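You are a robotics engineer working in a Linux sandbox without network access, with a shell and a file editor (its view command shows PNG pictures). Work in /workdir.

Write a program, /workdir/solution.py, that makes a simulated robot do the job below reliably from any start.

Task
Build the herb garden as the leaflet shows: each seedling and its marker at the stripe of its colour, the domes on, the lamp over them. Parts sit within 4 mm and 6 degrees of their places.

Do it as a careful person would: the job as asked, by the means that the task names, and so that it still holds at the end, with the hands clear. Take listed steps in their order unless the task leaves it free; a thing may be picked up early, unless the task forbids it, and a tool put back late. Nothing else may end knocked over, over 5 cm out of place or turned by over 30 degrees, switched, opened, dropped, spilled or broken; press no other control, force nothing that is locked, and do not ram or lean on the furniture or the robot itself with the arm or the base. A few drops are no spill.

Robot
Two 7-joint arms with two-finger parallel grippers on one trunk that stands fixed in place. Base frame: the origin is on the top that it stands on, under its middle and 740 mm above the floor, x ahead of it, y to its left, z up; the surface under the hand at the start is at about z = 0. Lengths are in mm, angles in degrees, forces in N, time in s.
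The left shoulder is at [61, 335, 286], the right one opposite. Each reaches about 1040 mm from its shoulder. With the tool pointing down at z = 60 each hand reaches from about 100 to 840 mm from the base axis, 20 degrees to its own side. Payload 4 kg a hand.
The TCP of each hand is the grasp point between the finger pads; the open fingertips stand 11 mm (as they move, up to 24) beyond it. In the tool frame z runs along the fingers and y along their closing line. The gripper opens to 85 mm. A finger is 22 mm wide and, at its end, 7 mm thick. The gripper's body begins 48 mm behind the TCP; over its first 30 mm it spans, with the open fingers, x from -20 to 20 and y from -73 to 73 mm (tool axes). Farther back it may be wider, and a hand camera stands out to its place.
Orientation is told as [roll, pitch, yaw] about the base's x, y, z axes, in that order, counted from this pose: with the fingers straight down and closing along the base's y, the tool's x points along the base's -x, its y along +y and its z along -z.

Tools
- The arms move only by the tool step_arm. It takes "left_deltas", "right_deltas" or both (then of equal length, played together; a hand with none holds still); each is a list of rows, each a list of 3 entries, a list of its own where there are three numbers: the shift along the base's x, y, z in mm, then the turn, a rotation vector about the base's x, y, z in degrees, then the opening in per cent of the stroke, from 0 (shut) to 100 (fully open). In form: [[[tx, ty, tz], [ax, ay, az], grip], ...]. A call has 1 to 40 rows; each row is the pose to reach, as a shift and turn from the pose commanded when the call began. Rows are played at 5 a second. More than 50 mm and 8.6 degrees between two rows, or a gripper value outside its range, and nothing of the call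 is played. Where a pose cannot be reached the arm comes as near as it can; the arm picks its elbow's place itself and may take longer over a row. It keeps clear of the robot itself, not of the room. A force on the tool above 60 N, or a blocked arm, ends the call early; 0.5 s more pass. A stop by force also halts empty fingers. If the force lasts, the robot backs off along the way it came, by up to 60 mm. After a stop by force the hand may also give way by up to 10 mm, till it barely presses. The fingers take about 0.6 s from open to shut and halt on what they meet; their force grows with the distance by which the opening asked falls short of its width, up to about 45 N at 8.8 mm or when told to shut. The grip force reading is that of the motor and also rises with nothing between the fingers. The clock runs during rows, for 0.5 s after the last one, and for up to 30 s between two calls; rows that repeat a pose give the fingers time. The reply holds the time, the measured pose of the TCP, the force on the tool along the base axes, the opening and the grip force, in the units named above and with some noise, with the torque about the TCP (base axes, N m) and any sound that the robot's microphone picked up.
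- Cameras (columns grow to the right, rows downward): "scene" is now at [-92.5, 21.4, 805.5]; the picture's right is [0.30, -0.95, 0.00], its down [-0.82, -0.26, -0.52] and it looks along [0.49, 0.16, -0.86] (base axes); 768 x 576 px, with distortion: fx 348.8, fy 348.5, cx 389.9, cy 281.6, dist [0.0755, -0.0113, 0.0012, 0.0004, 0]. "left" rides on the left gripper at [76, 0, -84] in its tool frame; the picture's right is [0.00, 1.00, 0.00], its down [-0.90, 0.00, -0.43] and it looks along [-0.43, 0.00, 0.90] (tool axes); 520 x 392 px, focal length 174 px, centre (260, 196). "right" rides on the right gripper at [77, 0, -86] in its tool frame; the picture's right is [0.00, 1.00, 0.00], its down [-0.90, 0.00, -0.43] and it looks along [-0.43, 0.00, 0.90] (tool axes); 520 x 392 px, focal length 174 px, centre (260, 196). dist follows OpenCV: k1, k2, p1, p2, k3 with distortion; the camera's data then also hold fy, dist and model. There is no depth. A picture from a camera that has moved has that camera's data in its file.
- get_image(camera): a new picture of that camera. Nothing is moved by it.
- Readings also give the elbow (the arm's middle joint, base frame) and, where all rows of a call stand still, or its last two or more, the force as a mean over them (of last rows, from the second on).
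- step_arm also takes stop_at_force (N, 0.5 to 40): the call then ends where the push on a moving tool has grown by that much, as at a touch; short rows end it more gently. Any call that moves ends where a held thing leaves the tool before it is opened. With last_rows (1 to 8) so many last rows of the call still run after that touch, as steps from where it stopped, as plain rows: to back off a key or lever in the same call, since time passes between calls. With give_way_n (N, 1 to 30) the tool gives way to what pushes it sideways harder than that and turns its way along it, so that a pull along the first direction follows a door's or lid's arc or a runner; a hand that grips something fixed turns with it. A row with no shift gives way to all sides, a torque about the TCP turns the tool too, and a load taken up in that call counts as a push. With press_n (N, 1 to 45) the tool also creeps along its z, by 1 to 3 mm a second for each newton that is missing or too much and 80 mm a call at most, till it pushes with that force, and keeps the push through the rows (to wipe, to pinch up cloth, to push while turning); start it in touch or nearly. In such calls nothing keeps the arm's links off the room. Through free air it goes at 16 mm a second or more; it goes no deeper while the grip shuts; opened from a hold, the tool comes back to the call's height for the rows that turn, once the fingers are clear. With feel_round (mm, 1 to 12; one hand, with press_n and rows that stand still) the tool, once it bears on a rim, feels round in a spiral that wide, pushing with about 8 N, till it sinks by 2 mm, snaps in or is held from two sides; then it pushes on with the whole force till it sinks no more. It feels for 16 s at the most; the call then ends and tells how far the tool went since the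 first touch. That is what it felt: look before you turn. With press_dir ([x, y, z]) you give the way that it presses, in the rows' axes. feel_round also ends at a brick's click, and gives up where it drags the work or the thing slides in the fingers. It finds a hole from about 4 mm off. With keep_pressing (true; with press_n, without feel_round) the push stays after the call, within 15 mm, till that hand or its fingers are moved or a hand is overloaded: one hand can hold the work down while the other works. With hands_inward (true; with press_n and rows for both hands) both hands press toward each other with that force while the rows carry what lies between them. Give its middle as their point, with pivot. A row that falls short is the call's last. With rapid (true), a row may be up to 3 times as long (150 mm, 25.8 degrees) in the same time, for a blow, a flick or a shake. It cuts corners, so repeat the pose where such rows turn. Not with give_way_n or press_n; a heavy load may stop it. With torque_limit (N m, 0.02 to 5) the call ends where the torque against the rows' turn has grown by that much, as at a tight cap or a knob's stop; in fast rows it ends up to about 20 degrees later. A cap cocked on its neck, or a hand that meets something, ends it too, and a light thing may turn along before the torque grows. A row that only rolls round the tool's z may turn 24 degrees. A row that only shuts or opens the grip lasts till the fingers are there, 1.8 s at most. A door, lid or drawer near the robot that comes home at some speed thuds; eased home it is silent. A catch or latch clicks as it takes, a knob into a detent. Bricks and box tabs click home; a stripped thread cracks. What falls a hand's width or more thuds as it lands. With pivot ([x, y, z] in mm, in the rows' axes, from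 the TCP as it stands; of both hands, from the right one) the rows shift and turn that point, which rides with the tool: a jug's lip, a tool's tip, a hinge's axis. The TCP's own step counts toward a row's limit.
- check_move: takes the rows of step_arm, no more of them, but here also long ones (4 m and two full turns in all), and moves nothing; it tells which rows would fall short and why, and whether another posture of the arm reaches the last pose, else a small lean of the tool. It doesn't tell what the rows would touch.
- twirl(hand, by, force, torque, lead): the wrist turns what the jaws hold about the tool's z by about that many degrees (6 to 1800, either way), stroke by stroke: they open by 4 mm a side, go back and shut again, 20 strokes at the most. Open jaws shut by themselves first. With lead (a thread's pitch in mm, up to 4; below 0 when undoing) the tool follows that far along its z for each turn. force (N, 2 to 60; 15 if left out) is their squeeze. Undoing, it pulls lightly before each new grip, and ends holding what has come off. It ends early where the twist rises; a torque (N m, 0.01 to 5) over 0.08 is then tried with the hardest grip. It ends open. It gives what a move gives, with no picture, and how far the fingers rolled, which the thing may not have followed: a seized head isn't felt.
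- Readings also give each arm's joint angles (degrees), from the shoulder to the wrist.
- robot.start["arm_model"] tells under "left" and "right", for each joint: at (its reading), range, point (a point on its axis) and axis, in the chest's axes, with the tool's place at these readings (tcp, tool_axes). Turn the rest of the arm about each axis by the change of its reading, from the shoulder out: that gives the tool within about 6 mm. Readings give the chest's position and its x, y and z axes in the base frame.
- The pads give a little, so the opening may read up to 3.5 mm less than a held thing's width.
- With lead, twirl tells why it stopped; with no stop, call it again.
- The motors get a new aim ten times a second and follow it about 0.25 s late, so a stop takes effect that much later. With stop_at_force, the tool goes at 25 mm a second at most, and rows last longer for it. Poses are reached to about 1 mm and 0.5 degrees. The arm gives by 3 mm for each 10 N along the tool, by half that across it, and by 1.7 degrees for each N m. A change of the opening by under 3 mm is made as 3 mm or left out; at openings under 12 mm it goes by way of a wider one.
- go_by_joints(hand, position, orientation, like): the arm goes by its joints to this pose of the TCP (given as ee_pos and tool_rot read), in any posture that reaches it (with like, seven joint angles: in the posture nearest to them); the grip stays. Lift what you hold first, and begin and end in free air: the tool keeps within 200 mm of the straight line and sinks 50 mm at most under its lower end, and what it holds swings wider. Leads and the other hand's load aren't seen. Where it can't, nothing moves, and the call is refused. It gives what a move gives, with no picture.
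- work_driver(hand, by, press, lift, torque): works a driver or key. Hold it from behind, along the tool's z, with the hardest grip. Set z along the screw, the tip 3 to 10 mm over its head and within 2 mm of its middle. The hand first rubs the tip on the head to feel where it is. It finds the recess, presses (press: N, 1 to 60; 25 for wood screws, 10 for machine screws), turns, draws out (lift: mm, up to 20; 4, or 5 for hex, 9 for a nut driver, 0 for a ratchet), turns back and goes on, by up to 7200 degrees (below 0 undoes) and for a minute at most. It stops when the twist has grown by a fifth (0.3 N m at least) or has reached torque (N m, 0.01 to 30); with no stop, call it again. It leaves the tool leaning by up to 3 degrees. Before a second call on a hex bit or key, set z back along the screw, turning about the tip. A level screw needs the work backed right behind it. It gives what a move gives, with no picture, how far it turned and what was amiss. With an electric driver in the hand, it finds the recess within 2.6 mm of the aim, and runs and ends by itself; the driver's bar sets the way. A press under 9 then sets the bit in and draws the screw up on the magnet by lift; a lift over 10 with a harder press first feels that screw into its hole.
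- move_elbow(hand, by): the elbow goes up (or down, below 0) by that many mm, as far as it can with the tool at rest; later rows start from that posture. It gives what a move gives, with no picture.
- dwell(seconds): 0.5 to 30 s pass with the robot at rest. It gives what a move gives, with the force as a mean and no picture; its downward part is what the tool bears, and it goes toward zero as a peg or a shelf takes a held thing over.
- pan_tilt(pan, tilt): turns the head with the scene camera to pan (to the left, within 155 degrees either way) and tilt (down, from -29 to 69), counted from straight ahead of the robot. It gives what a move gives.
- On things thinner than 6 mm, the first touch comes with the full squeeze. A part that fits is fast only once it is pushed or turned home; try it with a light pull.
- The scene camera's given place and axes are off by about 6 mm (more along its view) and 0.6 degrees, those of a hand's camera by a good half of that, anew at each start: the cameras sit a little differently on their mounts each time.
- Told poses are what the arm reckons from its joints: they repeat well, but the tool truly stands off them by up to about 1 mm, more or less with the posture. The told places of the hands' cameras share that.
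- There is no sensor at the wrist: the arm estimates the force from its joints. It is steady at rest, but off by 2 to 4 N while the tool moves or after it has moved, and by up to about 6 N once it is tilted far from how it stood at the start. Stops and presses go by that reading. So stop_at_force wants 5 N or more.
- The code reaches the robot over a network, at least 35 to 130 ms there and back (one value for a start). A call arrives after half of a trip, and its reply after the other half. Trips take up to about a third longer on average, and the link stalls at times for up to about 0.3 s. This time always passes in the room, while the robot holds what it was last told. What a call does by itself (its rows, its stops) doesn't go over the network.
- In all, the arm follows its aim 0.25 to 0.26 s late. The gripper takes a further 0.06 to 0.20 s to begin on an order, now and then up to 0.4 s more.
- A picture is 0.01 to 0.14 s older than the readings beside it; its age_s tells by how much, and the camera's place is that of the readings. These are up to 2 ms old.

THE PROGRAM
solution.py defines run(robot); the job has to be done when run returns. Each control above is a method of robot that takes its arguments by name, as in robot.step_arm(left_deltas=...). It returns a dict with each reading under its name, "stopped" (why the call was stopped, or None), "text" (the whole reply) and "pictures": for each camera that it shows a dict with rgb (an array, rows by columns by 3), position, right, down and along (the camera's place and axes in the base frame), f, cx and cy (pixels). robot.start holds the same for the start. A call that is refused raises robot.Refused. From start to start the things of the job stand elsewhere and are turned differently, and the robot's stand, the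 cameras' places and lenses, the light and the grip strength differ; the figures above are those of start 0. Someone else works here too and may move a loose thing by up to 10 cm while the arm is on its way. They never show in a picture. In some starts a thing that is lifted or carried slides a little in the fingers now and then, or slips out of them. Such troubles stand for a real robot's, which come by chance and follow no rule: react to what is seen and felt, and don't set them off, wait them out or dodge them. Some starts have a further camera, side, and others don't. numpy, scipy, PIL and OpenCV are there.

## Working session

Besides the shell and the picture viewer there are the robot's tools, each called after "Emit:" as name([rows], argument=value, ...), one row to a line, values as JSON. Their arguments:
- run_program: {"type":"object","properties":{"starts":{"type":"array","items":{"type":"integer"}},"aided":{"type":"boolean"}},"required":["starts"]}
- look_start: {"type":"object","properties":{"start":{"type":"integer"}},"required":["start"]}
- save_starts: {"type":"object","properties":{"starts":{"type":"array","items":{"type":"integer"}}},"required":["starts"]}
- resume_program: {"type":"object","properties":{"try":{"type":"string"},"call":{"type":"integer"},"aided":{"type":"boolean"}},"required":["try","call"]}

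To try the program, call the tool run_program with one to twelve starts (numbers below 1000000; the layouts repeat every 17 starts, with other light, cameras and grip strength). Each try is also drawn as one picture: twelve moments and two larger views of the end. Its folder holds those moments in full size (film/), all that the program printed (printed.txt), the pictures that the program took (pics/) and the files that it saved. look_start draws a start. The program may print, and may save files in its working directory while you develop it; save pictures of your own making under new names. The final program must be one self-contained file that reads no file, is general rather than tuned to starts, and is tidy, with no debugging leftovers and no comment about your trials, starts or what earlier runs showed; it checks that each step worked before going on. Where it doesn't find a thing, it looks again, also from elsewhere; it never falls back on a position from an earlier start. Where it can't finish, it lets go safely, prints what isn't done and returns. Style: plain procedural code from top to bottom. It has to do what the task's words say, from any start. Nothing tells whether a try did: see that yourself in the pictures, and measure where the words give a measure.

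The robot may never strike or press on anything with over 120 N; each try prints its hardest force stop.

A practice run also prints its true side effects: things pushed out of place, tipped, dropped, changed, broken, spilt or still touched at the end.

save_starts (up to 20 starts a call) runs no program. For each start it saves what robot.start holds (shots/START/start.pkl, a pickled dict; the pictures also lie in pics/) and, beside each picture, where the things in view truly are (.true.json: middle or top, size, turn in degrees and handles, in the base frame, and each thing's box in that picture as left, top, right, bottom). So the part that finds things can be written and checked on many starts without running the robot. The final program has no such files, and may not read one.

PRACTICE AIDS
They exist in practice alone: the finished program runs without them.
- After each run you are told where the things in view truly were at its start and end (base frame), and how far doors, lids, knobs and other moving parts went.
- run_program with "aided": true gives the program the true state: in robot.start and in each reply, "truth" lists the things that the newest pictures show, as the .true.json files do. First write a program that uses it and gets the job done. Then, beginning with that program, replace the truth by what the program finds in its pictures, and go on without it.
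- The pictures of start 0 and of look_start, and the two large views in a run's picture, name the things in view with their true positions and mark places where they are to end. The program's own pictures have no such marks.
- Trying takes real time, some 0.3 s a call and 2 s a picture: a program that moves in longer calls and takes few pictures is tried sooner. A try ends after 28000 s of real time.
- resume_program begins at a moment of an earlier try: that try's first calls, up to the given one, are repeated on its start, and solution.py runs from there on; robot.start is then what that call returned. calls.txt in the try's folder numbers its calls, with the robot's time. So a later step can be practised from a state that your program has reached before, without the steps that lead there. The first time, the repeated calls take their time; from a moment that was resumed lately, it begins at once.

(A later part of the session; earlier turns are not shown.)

```bash
cd /workdir && wc -l src/*.py && cat src/a_frames.py src/b_models.py
```

```text
   83 src/a_frames.py
  222 src/b_models.py
  491 src/c_vision.py
  212 src/d_motion.py
  105 src/e_survey.py
  367 src/f_job.py
 1480 total
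"""Build the herb garden in the order of its leaflet.

The hands' cameras survey the table and calibrate themselves on what they see.
Each part is then looked at, picked up, measured in the fingers, set into its
place under a force guard and checked in a further picture.
Lengths are in mm, angles in degrees, forces in N; poses are 4 x 4 matrices.
"""
import itertools

import cv2
import numpy as np
from scipy import ndimage
from scipy.spatial import ConvexHull
from scipy.spatial.transform import Rotation

HANDS = ("left", "right")
state = {}      # the robot, its last reply, the grips, the camera mounts, the map of the table
parts = {}      # name -> {"model", "pose", "on": the part or hand that carries it}


# ---------------------------------------------------------------- poses

def pose(x=0., y=0., z=0., yaw=0., pitch=0., roll=0.):
    T = np.eye(4)
    T[:3, :3] = Rotation.from_euler("xyz", [roll, pitch, yaw], degrees=True).as_matrix()
    T[:3, 3] = x, y, z
    return T


def twist(step):
    """The pose of a shift and a rotation vector."""
    T = np.eye(4)
    T[:3, :3] = Rotation.from_rotvec(step[3:], degrees=True).as_matrix()
    T[:3, 3] = step[:3]
    return T


def difference(A, B):
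    """The shift and the rotation vector that lead from pose A to pose B, in base axes."""
    turn = Rotation.from_matrix(B[:3, :3] @ A[:3, :3].T).as_rotvec(degrees=True)
    return np.r_[B[:3, 3] - A[:3, 3], turn]


def displaced(T, step):
    """A pose after a shift and a turn about its own origin, both in base axes."""
    moved = twist(np.r_[step, 0., 0., 0.][:6])
    moved[:3, :3] = moved[:3, :3] @ T[:3, :3]
    moved[:3, 3] += T[:3, 3]
    return moved


def raised(T, height):
    return displaced(T, [0., 0., height])


def inverse(T):
    return np.linalg.inv(T)


def apply(T, points):
    return np.asarray(points, float) @ T[:3, :3].T + T[:3, 3]


def norm(vectors):
    return np.linalg.norm(vectors, axis=-1)


def unit(vectors):
    return vectors / np.maximum(norm(vectors), 1e-9)[..., None]


def bearing(vector):
    return np.degrees(np.arctan2(vector[1], vector[0]))


def wrap(angle):
    return (angle + 180.) % 360. - 180.


def tilt(T):
    return np.degrees(np.arccos(np.clip(T[2, 2], -1., 1.)))


# ---------------------------------------------------------------- shapes
# A model is a list of convex pieces. A row of a piece's "edges" holds a point, the edge's
# direction, the normals of the two faces that meet there and the radius of its rounding.

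def edge_rows(points, along, normal_a, normal_b, rounding=0.):
    columns = [np.broadcast_to(v, np.shape(points)) for v in (points, along, normal_a, normal_b)]
    return np.hstack(columns + [np.full((len(points), 1), rounding)])


def stations(a, b):
    """Points spread between a and b, clear of both ends."""
    count = int(np.ceil(norm(b - a) ** 0.7 * 0.7))
    return a + np.outer((np.arange(count) + 0.75) / (count + 0.5), b - a)


def spokes(count):
    angles = np.arange(count) * 2 * np.pi / count
    return np.c_[np.cos(angles), np.sin(angles), np.zeros(count)]


def convex(corners, colour, edges, **more):
    planes = np.unique(ConvexHull(corners).equations.round(4), axis=0)
    middle = (corners.min(0) + corners.max(0)) / 2
    return dict(corners=corners, planes=planes, middle=middle, radius=norm(corners - middle).max(),
                colour=colour, edges=np.vstack(edges), **more)


def box(x, y, z, colour=None, rounding=0.):
    low, high = np.sort(np.array([x, y, z], float)).T
    middle, half, axes = (low + high) / 2, (high - low) / 2 - rounding, np.eye(3)
    edges = []
    for axis, sign_a, sign_b in itertools.product(range(3), (-1, 1), (-1, 1)):
        a, b = sign_a * axes[axis - 1], sign_b * axes[axis - 2]
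        centre, arm = middle + (a + b) * half, axes[axis] * half
        edges.append(edge_rows(stations(centre - arm, centre + arm), axes[axis], a, b, rounding))
    return convex(np.array(list(itertools.product(x, y, z)), float), colour, edges)


def plate(contour, thickness, colour):
    """An upright flat piece from its (x, z) contour, counterclockwise."""
    corners, face = np.insert(np.array(contour, float), 1, 0., axis=1), np.array([0., thickness / 2, 0.])
    sides = np.roll(corners, -1, axis=0) - corners
    normals, edges = unit(np.cross(sides, -face)), []
    for corner, side, normal, before in zip(corners, sides, normals, np.roll(normals, 1, axis=0)):
        edges.append(edge_rows(stations(corner - face, corner + face), unit(face), normal, before))
        edges += [edge_rows(stations(corner, corner + side) + out, unit(side), normal, unit(out)) for out in (face, -face)]
    return convex(np.vstack([corners + face, corners - face]), colour, edges)


def lathe(profile, colour=None, at=(0., 0.), rounding=0.):
    """A round piece from its (radius, height) profile, bottom first."""
    profile, foot, up = np.array(profile, float), np.r_[at, 0.], np.array([0., 0., 1.])
    slopes = unit(np.diff(profile, axis=0))
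    normals = np.vstack([[0., -1.], slopes[:, ::-1] * [1, -1], [0., 1.]])
    out, edges = spokes(int(profile[:, 0].max() * 1.2) + 12), []
    for (radius, z), below, above in zip(profile, normals, normals[1:]):
        edges.append(edge_rows(foot + radius * out + z * up, np.cross(up, out),
                               below[0] * out + below[1] * up, above[0] * out + above[1] * up, rounding))
    corners = np.vstack([foot + radius * spokes(14) + z * up for radius, z in profile])
    return convex(corners, colour, edges, profile=profile, foot=foot)


def mark(corners, colour=None):
    """An outline on a level face that looks up: a hole, a slot or a stripe."""
    corners, up = np.array(corners, float), [0., 0., 1.]
    sides = zip(corners, np.roll(corners, -1, axis=0))
    if len(corners) > 4:
        edges = [edge_rows(corners, unit(np.roll(corners, -1, axis=0) - np.roll(corners, 1, axis=0)), up, up)]
    else:
        edges = [edge_rows(stations(a, b), unit(b - a), up, up) for a, b in sides]
    return dict(corners=corners, middle=corners.mean(0), colour=colour, edges=np.vstack(edges))


def round_mark(x, y, z, radius, colour=None):
    return mark(np.array([x, y, z]) + radius * spokes(int(radius * 1.2) + 12), colour)


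def square_mark(x, y, z, length, width):
    return mark([(x + i * length / 2, y + j * width / 2, z) for i, j in ((-1, -1), (1, -1), (1, 1), (-1, 1))])


def solids(model):
    return [piece for piece in model if "planes" in piece]


# ---------------------------------------------------------------- the kit
# Each part's origin lies in the middle of its underside; the tank's socket is on its +y side.

HERBS = {"basil": "red", "thyme": "purple", "chives": "yellow"}
STATIONS = (-80., 0., 80.)              # x of the deck's holes, stripes and slots
HOLE_Y, STRIPE_Y, SLOT_Y = 12., -27.6, -42.
RING, SOCKET_Y, LAMP_ARM = (118., 36.), 74.3, 62.
RACK_SLOTS, RACK_POST = (-52., 0., 52.), -102.


def seedling_model(colour):
    return [lathe([(19, 33), (19, 58)], colour), lathe([(14.6, 0), (19, 33)]),
            round_mark(0, 0, 58, 16.1, "other"), dict(lathe([(7, 58), (15, 72), (13, 81)]), edges=None)]


def marker_model(colour):
    stem = [(-3.4, 0), (3.4, 0), (6.6, 4.6), (6.6, 22), (-6.6, 22), (-6.6, 4.6)]
    return [box((-16.2, 16.2), (-2, 2), (24.4, 50.6), colour), box((-16.2, 16.2), (-4.7, 4.7), (22, 24.4), colour),
            plate(stem, 2.5, colour)]


def post_model(x=0., z=0.):
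    return [box((x - 7, x + 7), (-7, 7), (z, z + 190), "wood", 1.)]


def rack_model():
    return [box((-127, 83), (-25, 25), (0, 30), "wood")]


MODELS = {
    "tank": [box((-140, 140), (side * 58.3, side * 62.3), (0, 62), "green", 1.8) for side in (-1, 1)]
    + [box((side * 136, side * 140), (-62.3, 62.3), (0, 62), "green", 1.8) for side in (-1, 1)]
    + [dict(box((-138, 138), (-60, 60), (0, 4), "green"), edges=None),
       box((-12.4, 12.4), (SOCKET_Y - 12.4, SOCKET_Y + 12.4), (0, 56.5), "green"),
       square_mark(0, SOCKET_Y, 56.5, 15, 15),
       lathe([(16, 4), (16, 25)], "green", RING), round_mark(*RING, 25, 13.6)],
    "deck": [box((-135, 135), (-57.5, 57.5), (0, 6), "white"), round_mark(*RING, 6, 5.6)]
    + [box((x - 3, x + 3), (-51, -21), (6, 22), "white", 1.) for x in (-40, 40)]
    + [round_mark(x, HOLE_Y, 6, 24, "other") for x in STATIONS]
    + [square_mark(x, STRIPE_Y, 6, 34, 10) for x in STATIONS]
    + [square_mark(x, SLOT_Y, 6, 15.2, 4.3) for x in STATIONS],
    "float": [lathe([(12.5, 0), (12.5, 16)], "white"), lathe([(3.5, 16), (3.5, 74)], "orange")],
    "pot": [lathe([(18.7, 0), (23.5, 38)], "clay"), lathe([(28, 38), (28, 41)], "clay"),
            lathe([(23.5, 41), (23.5, 52)], "clay"), round_mark(0, 0, 52, 20)],
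    "dome": [lathe([(28.3, 0), (28.3, 44), (26, 51), (22.6, 55), (17, 59)], "clear", rounding=0.01)],
    "lamp": [box((-110, 110), (-16, 16), (0, 25), "green", 3.5),
             box((-12.4, 12.4), (14, LAMP_ARM - 12.4), (13, 25), "green"),
             box((-12.4, 12.4), (LAMP_ARM - 12.4, LAMP_ARM + 12.4), (0, 25), "green")],
    "post": post_model(),
    "rack": rack_model(),
    "full rack": rack_model() + post_model(RACK_POST, 6.)
    + [box((x - 16.2, x + 16.2), (-2, 2), (32.4, 58.6)) for x in RACK_SLOTS],
    "robot": [lathe([(54, 0), (54, 58)]), box((-55, 48), (-32, 32), (58, 115)), lathe([(18, 115), (18, 900)]),
              lathe([(48, 0), (48, 330)], at=(60, 330)), lathe([(48, 0), (48, 330)], at=(60, -330))],
}
MODELS.update({herb + " seedling": seedling_model(colour) for herb, colour in HERBS.items()})
MODELS.update({herb + " marker": marker_model(colour) for herb, colour in HERBS.items()})


# ---------------------------------------------------------------- the robot's build

SHOULDER = {"left": np.array([60., 330., 286.]), "right": np.array([60., -330., 286.])}
SIDE = {"left": 1, "right": -1}
JOINT_SIGNS = {"left": np.array([-1, 1, 1, 1, 1, 1, 1]), "right": np.array([1, 1, -1, 1, -1, 1, -1])}
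UPPER_ARM, FOREARM, HAND_LENGTH = 421., 314.5, 309.5
TOLD_DOWN = np.diag([-1., 1., -1., 1.])     # the tool's axes where its orientation reads zero
CAMERA_AHEAD = np.diag([1., -1., -1., 1.])  # fingers down, the camera on the +x side
STROKE = 85.


def fingertip(width):
    """How far the fingertips stand beyond the TCP at this opening."""
    return np.sqrt(57.15 ** 2 - (width / 2 - 5.5) ** 2) - 32.8


def finger_spans(width):
    """The x, y and z spans in the tool frame of both pads and of the links behind them."""
    tip, gap = fingertip(width), width / 2
    pad = [((-11, 11), (gap, gap + 7.5), (tip - 38, tip)), ((-11, 11), (gap + 7, gap + 14), (tip - 45, tip - 7))]
    links = [((-20, 20), (gap + 2, gap + 26), (-48, tip - 42)), ((-20, 20), (0, 58 + width * 0.18), (-95, -48))]
    return [[(x, (side * y[0], side * y[1]), z) for x, y, z in spans for side in (-1, 1)] for spans in (pad, links)]


HAND_BODY = [((-40, 40), (-38, 38), (-140, -75)), ((-62, -30), (-20, 20), (-140, -87)),
             ((52, 105), (-28, 28), (-140, -82)), ((-46, 85), (-48, 48), (-190, -140))]


def skin(spans, spacing):
    """Points on the faces of boxes."""
    points = []
    for span in spans:
        axes = [np.linspace(a, b, int(np.ceil(abs(b - a) / spacing)) + 1) for a, b in span]
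        grid = np.stack(np.meshgrid(*axes, indexing="ij"), -1)
        shell = np.ones(grid.shape[:3], bool)
        shell[1:-1, 1:-1, 1:-1] = False
        points.append(grid[shell])
    return np.vstack(points)


def posture(hand, T):
    """The joint angles with the elbow up, and the elbow's and the wrist's place."""
    wrist = T[:3, 3] - HAND_LENGTH * T[:3, 2]
    arm = wrist - SHOULDER[hand]
    span, azimuth = norm(arm), bearing(arm)
    fold = np.clip((span ** 2 - UPPER_ARM ** 2 - FOREARM ** 2) / (2 * UPPER_ARM * FOREARM), -1., 1.)
    bend = np.arccos(fold)
    lift = np.arccos(arm[2] / span) - np.arctan2(FOREARM * np.sin(bend), UPPER_ARM + FOREARM * fold)
    elbow = SHOULDER[hand] + UPPER_ARM * np.r_[unit(arm[:2]) * np.sin(lift), np.cos(lift)]
    local = pose(yaw=azimuth, pitch=np.degrees(lift + bend))[:3, :3].T @ T[:3, :3]
    roll, nod = bearing(local[:, 2]), np.degrees(np.arccos(np.clip(local[2, 2], -1., 1.)))
    spin = bearing(-pose(yaw=roll, pitch=nod)[:3, :3].T @ local[:, 0])
    angles = np.array([azimuth, np.degrees(lift), 0., np.degrees(bend), roll, nod, spin])
    return angles * JOINT_SIGNS[hand], elbow, wrist


def strain(hand, T):
    """A cost for nearing the joints' limits and the wrist's straight pose; over 100 is out of reach."""
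    q = posture(hand, T)[0]
    margins = np.array([150 - abs(q[0]), 143.5 - q[3], (q[3] - 18) * 0.5, 80 - abs(q[4]), q[5] - 8, 114 - q[5],
                        (165 - abs(q[6])) * 0.5])
    return float(np.sum(np.clip(1 - margins / 15, 0, None) ** 2 * 12 + (margins < 0) * 100))


def to_polar(hand, T):
    """The wrist's azimuth and radius round the shoulder, the TCP's height, the tool's heading and leans."""
    arm = T[:3, 3] - HAND_LENGTH * T[:3, 2] - SHOULDER[hand]
    roll, pitch, yaw = Rotation.from_matrix((T @ CAMERA_AHEAD)[:3, :3]).as_euler("xyz", degrees=True)
    return np.array([bearing(arm), norm(arm[:2]), T[2, 3], wrap(yaw - bearing(arm)), pitch, roll])


def from_polar(hand, polar):
    azimuth, radius, z, heading, pitch, roll = polar
    T = pose(z=z, yaw=azimuth + heading, pitch=pitch, roll=roll) @ CAMERA_AHEAD
    T[:2, 3] = SHOULDER[hand][:2] + radius * pose(yaw=azimuth)[:2, 0] + HAND_LENGTH * T[:2, 2]
    return T
```

```bash
cd /workdir && cat src/c_vision.py
```

```text
# ---------------------------------------------------------------- pictures

ROWS = 300          # farther down, a hand's picture shows only the gripper
HAIR = np.array([0.5, 0.5])


def classify(image):
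    """Masks of the materials, from each pixel's colour relative to the table's."""
    logs = np.log(cv2.GaussianBlur(image, (0, 0), 0.7) + 6)
    tints = np.stack([logs[..., 0] - logs[..., 1], logs[..., 2] - logs[..., 1], logs.mean(2)], -1)
    red, blue = tints[::2, ::2, 0], tints[::2, ::2, 1]
    brown = (red > 0.17) & (red < 0.44) & (abs(blue + 0.75 * red) < 0.12)
    table = np.median(tints[::2, ::2][brown], 0) if brown.sum() > 500 else np.array([0.3, -0.22, 4.5])
    a, b, light = np.moveaxis(tints - table, -1, 0)
    c = b + 0.75 * a
    return {"table": (a > -0.17) & (a < 0.12) & (c > -0.11) & (c < 0.14) & (light < 0.65) & (light > -1.),
            "wood": (a > -0.18) & (a < 0.15) & (c < -0.11) & (b > -0.58) & (b < -0.06),
            "clay": (a > 0.12) & (b < -0.3 * a), "orange": (a > 0.06) & (b < -0.11),
            "red": (a > 0.2) & (b > -0.3 * a), "purple": (b > 0.32) & (a > -0.2),
            "yellow": (b < -0.5) & (a > -0.25) & (a < 0.1), "green": (a < -0.3) & (b > -0.13) & (b < 0.11),
            "white": (a > -0.42) & (a < -0.14) & (b > 0.08) & (light > 0.45),
            "clear": (a > -0.45) & (a < -0.19) & (b > 0.09) & (b < 0.32) & (light > -0.1)}


def told_camera(picture):
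    T = np.eye(4)
    T[:3] = np.array([picture["right"], picture["down"], picture["along"], picture["position"]]).T
    return T


def make_view(hand, picture, width):
    image = picture["rgb"][:ROWS].astype(np.float32)
    told = told_camera(picture)
    view = dict(hand=hand, image=image, told=told, f=picture["f"], tool=told @ state["tool_in_camera"][hand],
                centre=np.array([picture["cx"], picture["cy"]]) - HAIR, masks=classify(image))
    fingers = np.zeros(image.shape[:2], np.uint8)
    for span in sum(finger_spans(width), []):
        fill(fingers, project(view, apply(view["tool"], list(itertools.product(*span)))), 1)
    view["clear"] = cv2.dilate(fingers, disc(2 if state["calibrated"] else 8)) == 0
    return view


def camera(view):
    return view["told"] @ state["mount"][view["hand"]]


def project(view, points):
    C = camera(view)
    local = (points - C[:3, 3]) @ C[:3, :3]
    return local[:, :2] / np.maximum(local[:, 2:], 5.) * view["f"] + view["centre"]


def rays_of(view, pixels):
    return unit(np.c_[(pixels - view["centre"]) / view["f"], np.ones(len(pixels))]) @ camera(view)[:3, :3].T


def on_level(view, rays, z):
    """Where rays from the camera meet the level z."""
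    eye = camera(view)[:3, 3]
    return eye + rays * (z - eye[2]) / np.minimum(rays[:, 2:], -0.05)


def lookup(mask, pixels):
    """A mask's values at these pixels; false outside the picture."""
    u, v = np.round(pixels).astype(int).T
    inside = (u >= 2) & (v >= 2) & (u < mask.shape[1] - 2) & (v < mask.shape[0] - 2)
    return inside & mask[v * inside, u * inside]


def disc(radius):
    return cv2.getStructuringElement(cv2.MORPH_ELLIPSE, (2 * radius + 1, 2 * radius + 1))


def fill(canvas, pixels, value):
    hull = cv2.convexHull(np.round(np.clip(pixels, -3000, 3000) * 8).astype(np.int32))
    cv2.fillConvexPoly(canvas, hull, int(value), shift=3)


def paint(view, model, T, canvas, corner=(0, 0), scale=1.):
    """Draw each piece's number, counted from 1, the nearest last."""
    eye = apply(inverse(T), camera(view)[:3, 3])
    order = sorted(range(len(model)), key=lambda i: ("planes" not in model[i], -norm(model[i]["middle"] - eye)))
    for i in order:
        if "planes" in model[i] or (model[i]["colour"] and eye[2] > model[i]["middle"][2]):
            fill(canvas, (project(view, apply(T, model[i]["corners"])) + HAIR) / scale - HAIR - corner, i + 1)
    return canvas


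def silhouettes(view, names):
    canvas = np.zeros(view["clear"].shape, np.uint8)
    for name in names:
        paint(view, parts[name]["model"], parts[name]["pose"], canvas)
    return canvas > 0


# ---------------------------------------------------------------- fitting a model to edges

def outline(model, eye):
    """Points and directions of the edges that face an eye given in the model's frame."""
    rows = np.vstack([piece["edges"] for piece in model if piece["edges"] is not None])
    points, along, a, b, rounding = rows[:, :3], rows[:, 3:6], rows[:, 6:9], rows[:, 9:12], rows[:, 12:]
    sight = unit(eye - points)
    front_a, front_b = (sight * a).sum(1) > 0, (sight * b).sum(1) > 0
    shown = np.where(rounding[:, 0] > 0, front_a != front_b, front_a | front_b)
    out = unit(np.cross(along, sight))
    out *= np.sign((out * (a + b)).sum(1))[:, None]
    points, along = [(points + out * rounding)[shown]], [along[shown]]
    for piece in model:
        if "profile" not in piece or piece["edges"] is None:
            continue
        offset = eye - piece["foot"]
        for (r0, z0), (r1, z1) in zip(piece["profile"], piece["profile"][1:]):
            cosine = (r0 + (r1 - r0) * (offset[2] - z0) / (z1 - z0)) / max(norm(offset[:2]), 1e-6)
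            for angle in np.arctan2(offset[1], offset[0]) + np.array([-1, 1]) * np.arccos(np.clip(cosine, -1, 1)):
                if abs(cosine) < 1:
                    ends = [piece["foot"] + [r * np.cos(angle), r * np.sin(angle), z] for r, z in ((r0, z0), (r1, z1))]
                    points.append(stations(*ends))
                    along.append(np.tile(unit(ends[1] - ends[0]), (len(points[-1]), 1)))
    return np.vstack(points), np.vstack(along)


def depths(points, eye, model, T, shrink=0.):
    """How far the rays from an eye through these points run before they enter a solid of a model."""
    back = inverse(T)
    sights, eye, nearest = unit(points - eye) @ T[:3, :3], apply(back, eye), np.full(len(points), np.inf)
    for piece in solids(model):
        near = np.flatnonzero(norm(np.cross(sights, piece["middle"] - eye)) < piece["radius"] + 2)
        if len(near):
            normals, offsets = piece["planes"][:, :3], piece["planes"][:, 3] + shrink
            rates = sights[near] @ normals.T
            crossing = -(normals @ eye + offsets) / np.where(abs(rates) < 1e-9, 1e-9, rates)
            enters = np.where(rates <= -1e-9, crossing, 0.).max(1)
            leaves = np.where(rates > -1e-9, crossing, np.inf).min(1)
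            nearest[near] = np.minimum(nearest[near], np.where(enters < leaves, enters, np.inf))
    return nearest


def in_sight(view, points, others):
    """Which points are in the picture and hidden neither by the fingers nor by these parts."""
    C = camera(view)
    shown = lookup(view["clear"], project(view, points)) & ((points - C[:3, 3]) @ C[:3, 2] > 25)
    for name in others:
        part, left = parts[name], points[shown]
        shrink = -1.5 if part["on"] in HANDS else 0.3
        shown[shown] = depths(left, C[:3, 3], part["model"], part["pose"], shrink) > norm(left - C[:3, 3])
    return shown


def visible_edges(view, model, T, others):
    """The model's edge points that the view should show, and their directions, in the model's frame."""
    eye = camera(view)[:3, 3]
    points, along = outline(model, apply(inverse(T), eye))
    world = apply(T, points)
    keep = in_sight(view, world, others) & (depths(world, eye, model, T, 0.4) > norm(world - eye))
    return points[keep], along[keep]


def probe(view, model, T, others, reach):
    """For each visible edge point: its pixel, its normal there and the contrast along that normal."""
    points, along = visible_edges(view, model, T, others)
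    if len(points) < 8:
        return None
    world, C = apply(T, points), camera(view)
    pixels = project(view, world)
    tangents = project(view, apply(T, points + along * 0.1)) - pixels
    weights = np.minimum(norm(tangents) * 20, 1.)
    tangents = unit(tangents)
    normals = tangents[:, ::-1] * [1, -1]
    local = (world - C[:3, 3]) @ C[:3, :3]
    slopes = np.c_[normals, -(normals * local[:, :2]).sum(1) / local[:, 2]] * view["f"] / local[:, 2:] @ C[:3, :3].T
    steps = np.arange(-reach - 1, reach + 1.1, 0.5)
    colours = 0.
    for side in (-1, 0, 1):
        grid = ((pixels + side * tangents)[:, None] + normals[:, None] * steps[:, None]).astype(np.float32)
        colours += cv2.remap(view["image"], grid, None, cv2.INTER_CUBIC, borderMode=cv2.BORDER_REPLICATE) / 3
    return dict(points=points, world=world, pixels=pixels, normals=normals, slopes=slopes, weights=weights,
                steps=steps[1:-1], contrast=norm(colours[:, 2:] - colours[:, :-2]))


def jacobian(edges, F):
    """How far each edge point moves along its normal, in pixels, for a twist in frame F."""
    turning = np.cross(edges["world"] - F[:3, 3], edges["slopes"]) * np.pi / 180
    return np.c_[edges["slopes"] @ F[:3, :3], turning @ F[:3, :3]]


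def nearest_edges(edges, reach):
    """The offset of the best contrast peak near each point, and how much it counts."""
    contrast, steps = edges["contrast"], edges["steps"]
    left, mid, right = contrast[:, :-2], contrast[:, 1:-1], contrast[:, 2:]
    merit = np.sqrt(mid) * (mid >= left) * (mid > right) * np.exp(-(steps[1:-1] / reach) ** 2)
    rows, best = np.arange(len(merit)), merit.argmax(1)
    a, b, c = left[rows, best], mid[rows, best], right[rows, best]
    offsets = steps[best + 1] + 0.25 * np.clip((a - c) / np.minimum(a - 2 * b + c, -1e-6), -1, 1)
    return offsets, (merit.max(1) > 0) * b ** 4 / (b ** 4 + 9. ** 4)


def best_jump(edges, J, spread):
    """Of many twists within the spread, the one that lays the most points on edges."""
    strength = ndimage.gaussian_filter1d(edges["contrast"] ** 2 / (edges["contrast"] ** 2 + 25. ** 2), 1., axis=1)
    some = np.arange(0, len(J), 1 + len(J) // 300)
    draws, best = np.random.default_rng(0).normal(size=(900, 6)), np.zeros(6)
    draws[0] = 0
    for scale in (1., 0.35):
        tried = best + draws * scale
        index = np.clip(np.round(((tried * spread) @ J[some].T - edges["steps"][0]) * 2), 0, strength.shape[1] - 1)
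        merit = strength[some, index.astype(int)] @ edges["weights"][some] / edges["weights"][some].sum()
        best = tried[np.argmax(merit - 0.004 * (tried ** 2).sum(1))]
    return best * spread


def fit(view, model, start, spread, others=(), frame=None):
    """The pose that lays a model on the picture's edges.

    spread: how far the start pose may be off, as three shifts and three turns in the axes of frame.
    The result's support is the share of the visible edge points that found an edge.
    """
    F = pose(*start[:3, 3]) if frame is None else frame
    spread, T, step = np.array(spread, float), start, np.zeros(6)
    edges = probe(view, model, T, others, 12)
    if edges:
        step = best_jump(edges, jacobian(edges, F), spread)
    for reach in (2.5, 1.5, 1.5, 1.):
        T = F @ twist(step) @ inverse(F) @ start
        edges = probe(view, model, T, others, 3)
        if edges is None:
            return dict(pose=start, support=0., count=0)
        J = jacobian(edges, F @ twist(np.r_[step[:3], 0., 0., 0.]))
        offsets, found = nearest_edges(edges, reach)
        change = np.zeros(6)
        for _ in range(4):
            misses = offsets - J @ change
            weights = edges["weights"] * found / (1 + (misses / (0.35 * reach)) ** 2) / 0.6 ** 2
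            H = (J.T * weights) @ J + np.diag(spread ** -2.)
            change = np.linalg.solve(H, (J.T * weights) @ offsets - step / spread ** 2)
        step = step + change
    support = np.average(found * (abs(misses) < 0.7), weights=edges["weights"])
    return dict(pose=F @ twist(step) @ inverse(F) @ start, support=support, count=edges["weights"].sum(),
                points=edges["points"], normals=edges["normals"], slopes=edges["slopes"], weights=weights,
                pixels=edges["pixels"] + edges["normals"] * offsets[:, None])


def colour_share(view, model, T, others=()):
    """The share of the model's main colour where the view should show it."""
    canvas, colour, C = paint(view, model, T, np.zeros(view["clear"].shape, np.uint8)), model[0]["colour"], camera(view)
    pixels = np.argwhere(np.isin(canvas, [i + 1 for i, piece in enumerate(model) if piece["colour"] == colour]))
    pixels = pixels[::1 + len(pixels) // 500, ::-1]
    rays = rays_of(view, pixels)
    reach = depths(C[:3, 3] + rays, C[:3, 3], model, T)
    points = C[:3, 3] + rays * np.minimum(reach, 2000.)[:, None]
    shown = np.isfinite(reach) & in_sight(view, points, others)
    return lookup(view["masks"][colour], pixels[shown]).mean() if shown.any() else 0.


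def all_but(name):
    return [other for other in parts if other != name]


def carried():
    return [name for name, part in parts.items() if part["on"] in HANDS]


def top(name):
    return max(apply(parts[name]["pose"], piece["corners"])[:, 2].max() for piece in parts[name]["model"])


# ---------------------------------------------------------------- searching a picture

def corners_of(model):
    return np.vstack([piece["corners"] for piece in solids(model)])


def match(view, model, T, masks, leeway):
    """Slide the model's coloured silhouette over the picture; the best score and the pose there."""
    corners = apply(T, corners_of(model))
    pixels, middle = project(view, corners), apply(T, model[0]["middle"])
    size = np.ptp(pixels, axis=0).max()
    level = int(np.clip(np.log2(size / 36), 0, 2))
    scale = 2 ** level
    corner = np.floor(pixels.min(0) / scale).astype(int) - 4
    width, height = np.ceil(pixels.max(0) / scale).astype(int) + 5 - corner
    if size > 600:
        return 0., T
    canvas = paint(view, model, T, np.zeros((height, width), np.uint8), corner, scale)
    colours = np.array([None] + [piece["colour"] for piece in model])[canvas]
    solid = (canvas > 0).astype(np.uint8)
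    around = (cv2.dilate(solid, disc(3)) > cv2.dilate(solid, disc(1))) | (colours == "other")
    present = [colour for colour in masks if (colours == colour).sum() > 3]
    if model[0]["colour"] not in present:
        return 0., T
    pad = int(leeway * view["f"] / norm(middle - camera(view)[:3, 3]) / scale) + 2
    scores = 0.
    for colour in present:
        inside = colours == colour
        kernel = (inside / inside.sum() - around / around.sum()).astype(np.float32) / len(present)
        shift = np.array([[1., 0., pad - corner[0]], [0., 1., pad - corner[1]]])
        patch = cv2.warpAffine(masks[colour][level], shift, (width + 2 * pad, height + 2 * pad))
        scores = scores + cv2.matchTemplate(patch, kernel, cv2.TM_CCORR)
    _, score, _, place = cv2.minMaxLoc(scores)
    ray = rays_of(view, project(view, middle[None]) + (np.array(place) - pad) * scale)
    return score, displaced(T, on_level(view, ray, middle[2])[0] - middle)


def pyramids(view, model, ignore=False):
    """The masks of the model's colours at three scales."""
    masks = {}
    for colour in {piece["colour"] for piece in model} & set(view["masks"]):
        mask = (view["masks"][colour] & view["clear"] & np.logical_not(ignore)).astype(np.float32)
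        masks[colour] = [cv2.resize(mask, None, fx=k, fy=k, interpolation=cv2.INTER_AREA) for k in (1, 0.5, 0.25)]
    return masks


def search(view, model, stances, turns, ignore, most, around=None):
    """Poses at which the picture may show the model, best first.

    stances: how the model may rest at the origin; turns: in how many directions each is tried;
    ignore: pixels that other parts explain; around: a point and a radius that limit the search.
    """
    masks = pyramids(view, model, ignore)
    hub, cell = model[0]["middle"] if len(model) < 5 else corners_of(model).mean(0), 40. + 30 * (turns > 1)
    spots = np.argwhere(cv2.erode(masks[model[0]["colour"]][0], np.ones((2, 2)))[::2, ::2] > 0)[:, ::-1] * 2.
    rays = rays_of(view, spots)
    ground = on_level(view, rays[rays[:, 2] < -0.45], apply(stances[0], hub)[2])[:, :2]
    ground = ground[off_table(ground) < 0]
    if around:
        ground = ground[norm(ground - around[0][:2]) < around[1]]
    cells, index, counts = np.unique(np.floor(ground / cell), axis=0, return_inverse=True, return_counts=True)
    found = []
    for i in np.flatnonzero(counts >= 3):
        seed = ground[index.ravel() == i].mean(0)
        for stance, turn in itertools.product(stances, np.arange(turns) * 360. / turns):
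            T = pose(yaw=turn) @ stance
            T[:2, 3] += seed - apply(T, hub)[:2]
            found.append(match(view, model, T, masks, cell * 0.7))
    best = []
    for score, T in sorted(found, key=lambda item: -item[0]):
        if score < 0.2 or len(best) == most:
            break
        if not any(alike(model, T, other, turns) for _, other in best):
            best.append((score, T))
    for spin in (180. / turns, 90. / turns, 45. / turns) if turns > 1 else (0.,):
        best = [max((match(view, model, turned_about(T, hub, spin * k), masks, 12.) for k in {0, -bool(spin), bool(spin)}),
                    key=lambda item: item[0]) for _, T in best]
    return sorted((item for item in best if item[0] > 0.3), key=lambda item: -item[0])


def turned_about(T, hub, angle):
    about = pose(*apply(T, hub))
    return about @ pose(yaw=angle) @ inverse(about) @ T


def alike(model, A, B, turns):
    middle = corners_of(model).mean(0)
    return norm(apply(A, middle) - apply(B, middle)) < 25 and (turns == 1 or norm(difference(A, B)[3:]) < 40)


# ---------------------------------------------------------------- the map of free space

CELL = 15.
GRID_CORNER, GRID_SHAPE = np.array([-240., -1080., 0.]), (82, 145, 21)
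GRID = GRID_CORNER + CELL * np.indices(GRID_SHAPE).reshape(3, -1).T


def carve(view):
    """Mark as free all space through which the view sees the table or a known part."""
    C = camera(view)
    known = cv2.dilate(silhouettes(view, parts).astype(np.uint8), disc(2)) > 0
    known &= cv2.dilate(silhouettes(view, carried()).astype(np.uint8), disc(4)) == 0
    for key, mask in (("bare", view["masks"]["table"]), ("free", view["masks"]["table"] | known)):
        mask = cv2.morphologyEx((mask & view["clear"]).astype(np.uint8), cv2.MORPH_CLOSE, disc(1))
        left = np.flatnonzero(~state[key] & ((GRID[:, 2] == 0) | (key == "free")))
        left = left[((GRID[left] - C[:3, 3]) @ C[:3, 2] > 20) & (unit(GRID[left] - C[:3, 3])[:, 2] < -0.4)]
        state[key][left] = lookup(cv2.morphologyEx(mask, cv2.MORPH_OPEN, disc(3)) > 0, project(view, GRID[left]))
    bare = ndimage.binary_opening(state["bare"].reshape(GRID_SHAPE)[:, :, 0], iterations=2)
    labels, count = ndimage.label(ndimage.binary_dilation(bare, iterations=3))
    if count:
        table = bare & (labels == 1 + np.argmax(np.bincount(labels.ravel())[1:]))
        seen = (GRID_CORNER[:2] + CELL * np.argwhere(table)).astype(np.float32)
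        state["table"] = ConvexHull(cv2.boxPoints(cv2.minAreaRect(seen))).equations
    state["clutter"] = None


def off_table(points, walls=False):
    """How far points lie outside the table as far as it was seen; with walls, the robot's side is open."""
    sides = state["table"][state["table"][:, 0] > -0.5] if walls else state["table"]
    return (points[:, :2] @ sides[:, :2].T + sides[:, 2]).max(1)


def clutter_distance(points):
    """How far points are from things on the table that are no part of the kit."""
    if state["clutter"] is None:
        filled = (~state["free"] & (off_table(GRID) < -CELL)).reshape(GRID_SHAPE)
        filled[:, :, 0] = ndimage.binary_opening(filled[:, :, 0], np.ones((2, 2)))
        for z in range(1, GRID_SHAPE[2]):
            filled[:, :, z] &= ndimage.binary_dilation(filled[:, :, z - 1]) if z % 2 else filled[:, :, z - 1]
        state["clutter"] = (ndimage.distance_transform_edt(~filled) - 0.5) * CELL
    index = (points - GRID_CORNER) / CELL
    above = np.maximum(index[:, 2] - GRID_SHAPE[2] + 1, 0) * CELL
    return ndimage.map_coordinates(state["clutter"], index.T, order=1, mode="nearest") + above


# ---------------------------------------------------------------- taking stock

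ROUND = ["pot", "dome", "float"] + [herb + " seedling" for herb in HERBS]
WANTED = {"tank": 1, "deck": 1, "full rack": 1, "lamp": 1, "pot": 3, "dome": 3, "float": 1}
WANTED.update({herb + " seedling": 1 for herb in HERBS})
FROM_AFAR = (5., 5., 6., 0.3, 0.3, 2.)


def share_in_sight(view, model, T, others):
    """How much of a model's outline the view shows."""
    whole = outline(model, apply(inverse(T), camera(view)[:3, 3]))[0]
    return in_sight(view, apply(T, whole), others).mean()


def evidence(views, model, T):
    """How strongly the views, taken together, speak for a model at this pose, and where they see it."""
    total, sightings = 0., []
    for view in views:
        if share_in_sight(view, model, T, parts) > 0.6:
            found = fit(view, model, T, FROM_AFAR, parts)
            merit = (found["support"] + match(view, model, found["pose"], pyramids(view, model), 3.)[0]) / 2
            total += max(merit - 0.47, -0.15)
            if merit > 0.53:
                sightings.append((view, found))
    return total, sightings


def names_of(kind):
    return [kind] if WANTED[kind] == 1 else [f"{kind} {i + 1}" for i in range(WANTED[kind])]


def take_stock(views):
    """Search the views for the parts not yet known; every sighting is kept for the calibration."""
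    for kind, wanted in WANTED.items():
        model, turns = MODELS[kind], 1 if kind in ROUND else 20
        names = [name for name in names_of(kind) if name not in parts]
        leads, weighed = [], []
        for view in views if names else []:
            if kind not in view.setdefault("leads", {}):
                view["leads"][kind] = search(view, model, [np.eye(4)], turns, silhouettes(view, parts), 2 + wanted)
            leads += view["leads"][kind]
        for _, T in sorted(leads, key=lambda item: -item[0]):
            taken = [other for _, other, _ in weighed] + [p["pose"] for p in parts.values() if p["model"] is model]
            if len(weighed) < 3 + wanted and not any(alike(model, T, other, turns) for other in taken):
                total, sightings = evidence(views, model, T)
                weighed.append((total, T, sightings))
        for name, (total, T, sightings) in zip(names, sorted(weighed, key=lambda item: -item[0])):
            if total > 0.12 and sightings:
                parts[name] = dict(model=model, pose=T, on=None, sightings=sightings)


def adjust(views, tolerance):
    """Solve for the cameras' mounts and the parts' places from all sightings at once.

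    A sighting that misses by much more than the tolerance, in pixels, counts for little.
    """
    names = [name for name in parts if parts[name].get("sightings")]
    slots = {key: 6 * i + np.arange(6) for i, key in enumerate(list(HANDS) + names + [id(view) for view in views])}
    spread = np.r_[[4., 4., 7., 0.35, 0.35, 0.35] * 2, [50., 50., 0.05, 0.01, 0.01, 20.] * len(names),
                   [0.4, 0.4, 0.4, 0.06, 0.06, 0.06] * len(views)]
    for _ in range(4):
        H, g = np.diag(spread ** -2.), np.zeros(len(spread))
        for hand in HANDS:
            g[slots[hand]] = -difference(np.eye(4), state["mount"][hand]) / spread[slots[hand]] ** 2
        for name in names:
            T = parts[name]["pose"]
            for view, found in parts[name]["sightings"]:
                edges = dict(found, world=apply(T, found["points"]))
                misses = ((found["pixels"] - project(view, edges["world"])) * found["normals"]).sum(1)
                weights = found["weights"] / (1 + np.average(misses ** 2, weights=found["weights"]) / tolerance ** 2)
                by_camera = -jacobian(edges, camera(view))
                J = np.c_[jacobian(edges, T), by_camera, by_camera]
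                index = np.r_[slots[name], slots[view["hand"]], slots[id(view)]]
                H[np.ix_(index, index)] += (J.T * weights) @ J
                g[index] += (J.T * weights) @ misses
        change = np.linalg.solve(H, g)
        for hand in HANDS:
            state["mount"][hand] = state["mount"][hand] @ twist(change[slots[hand]])
        for name in names:
            parts[name]["pose"] = parts[name]["pose"] @ twist(change[slots[name]])


def calibrate(views):
    """Find every part's edges in every view and adjust, more narrowly each time."""
    for spread, tolerance in ((FROM_AFAR, 2.), ((2., 2., 2., 0.2, 0.2, 0.6), 1.), ((0.7, 0.7, 0.7, 0.1, 0.1, 0.2), 0.7)):
        for name, part in parts.items():
            if "sightings" in part:
                fits = [(view, fit(view, part["model"], part["pose"], spread, all_but(name))) for view in views]
                part["sightings"] = [(view, found) for view, found in fits
                                     if found["support"] > 0.4 and found["count"] > 25]
        adjust(views, tolerance)
```

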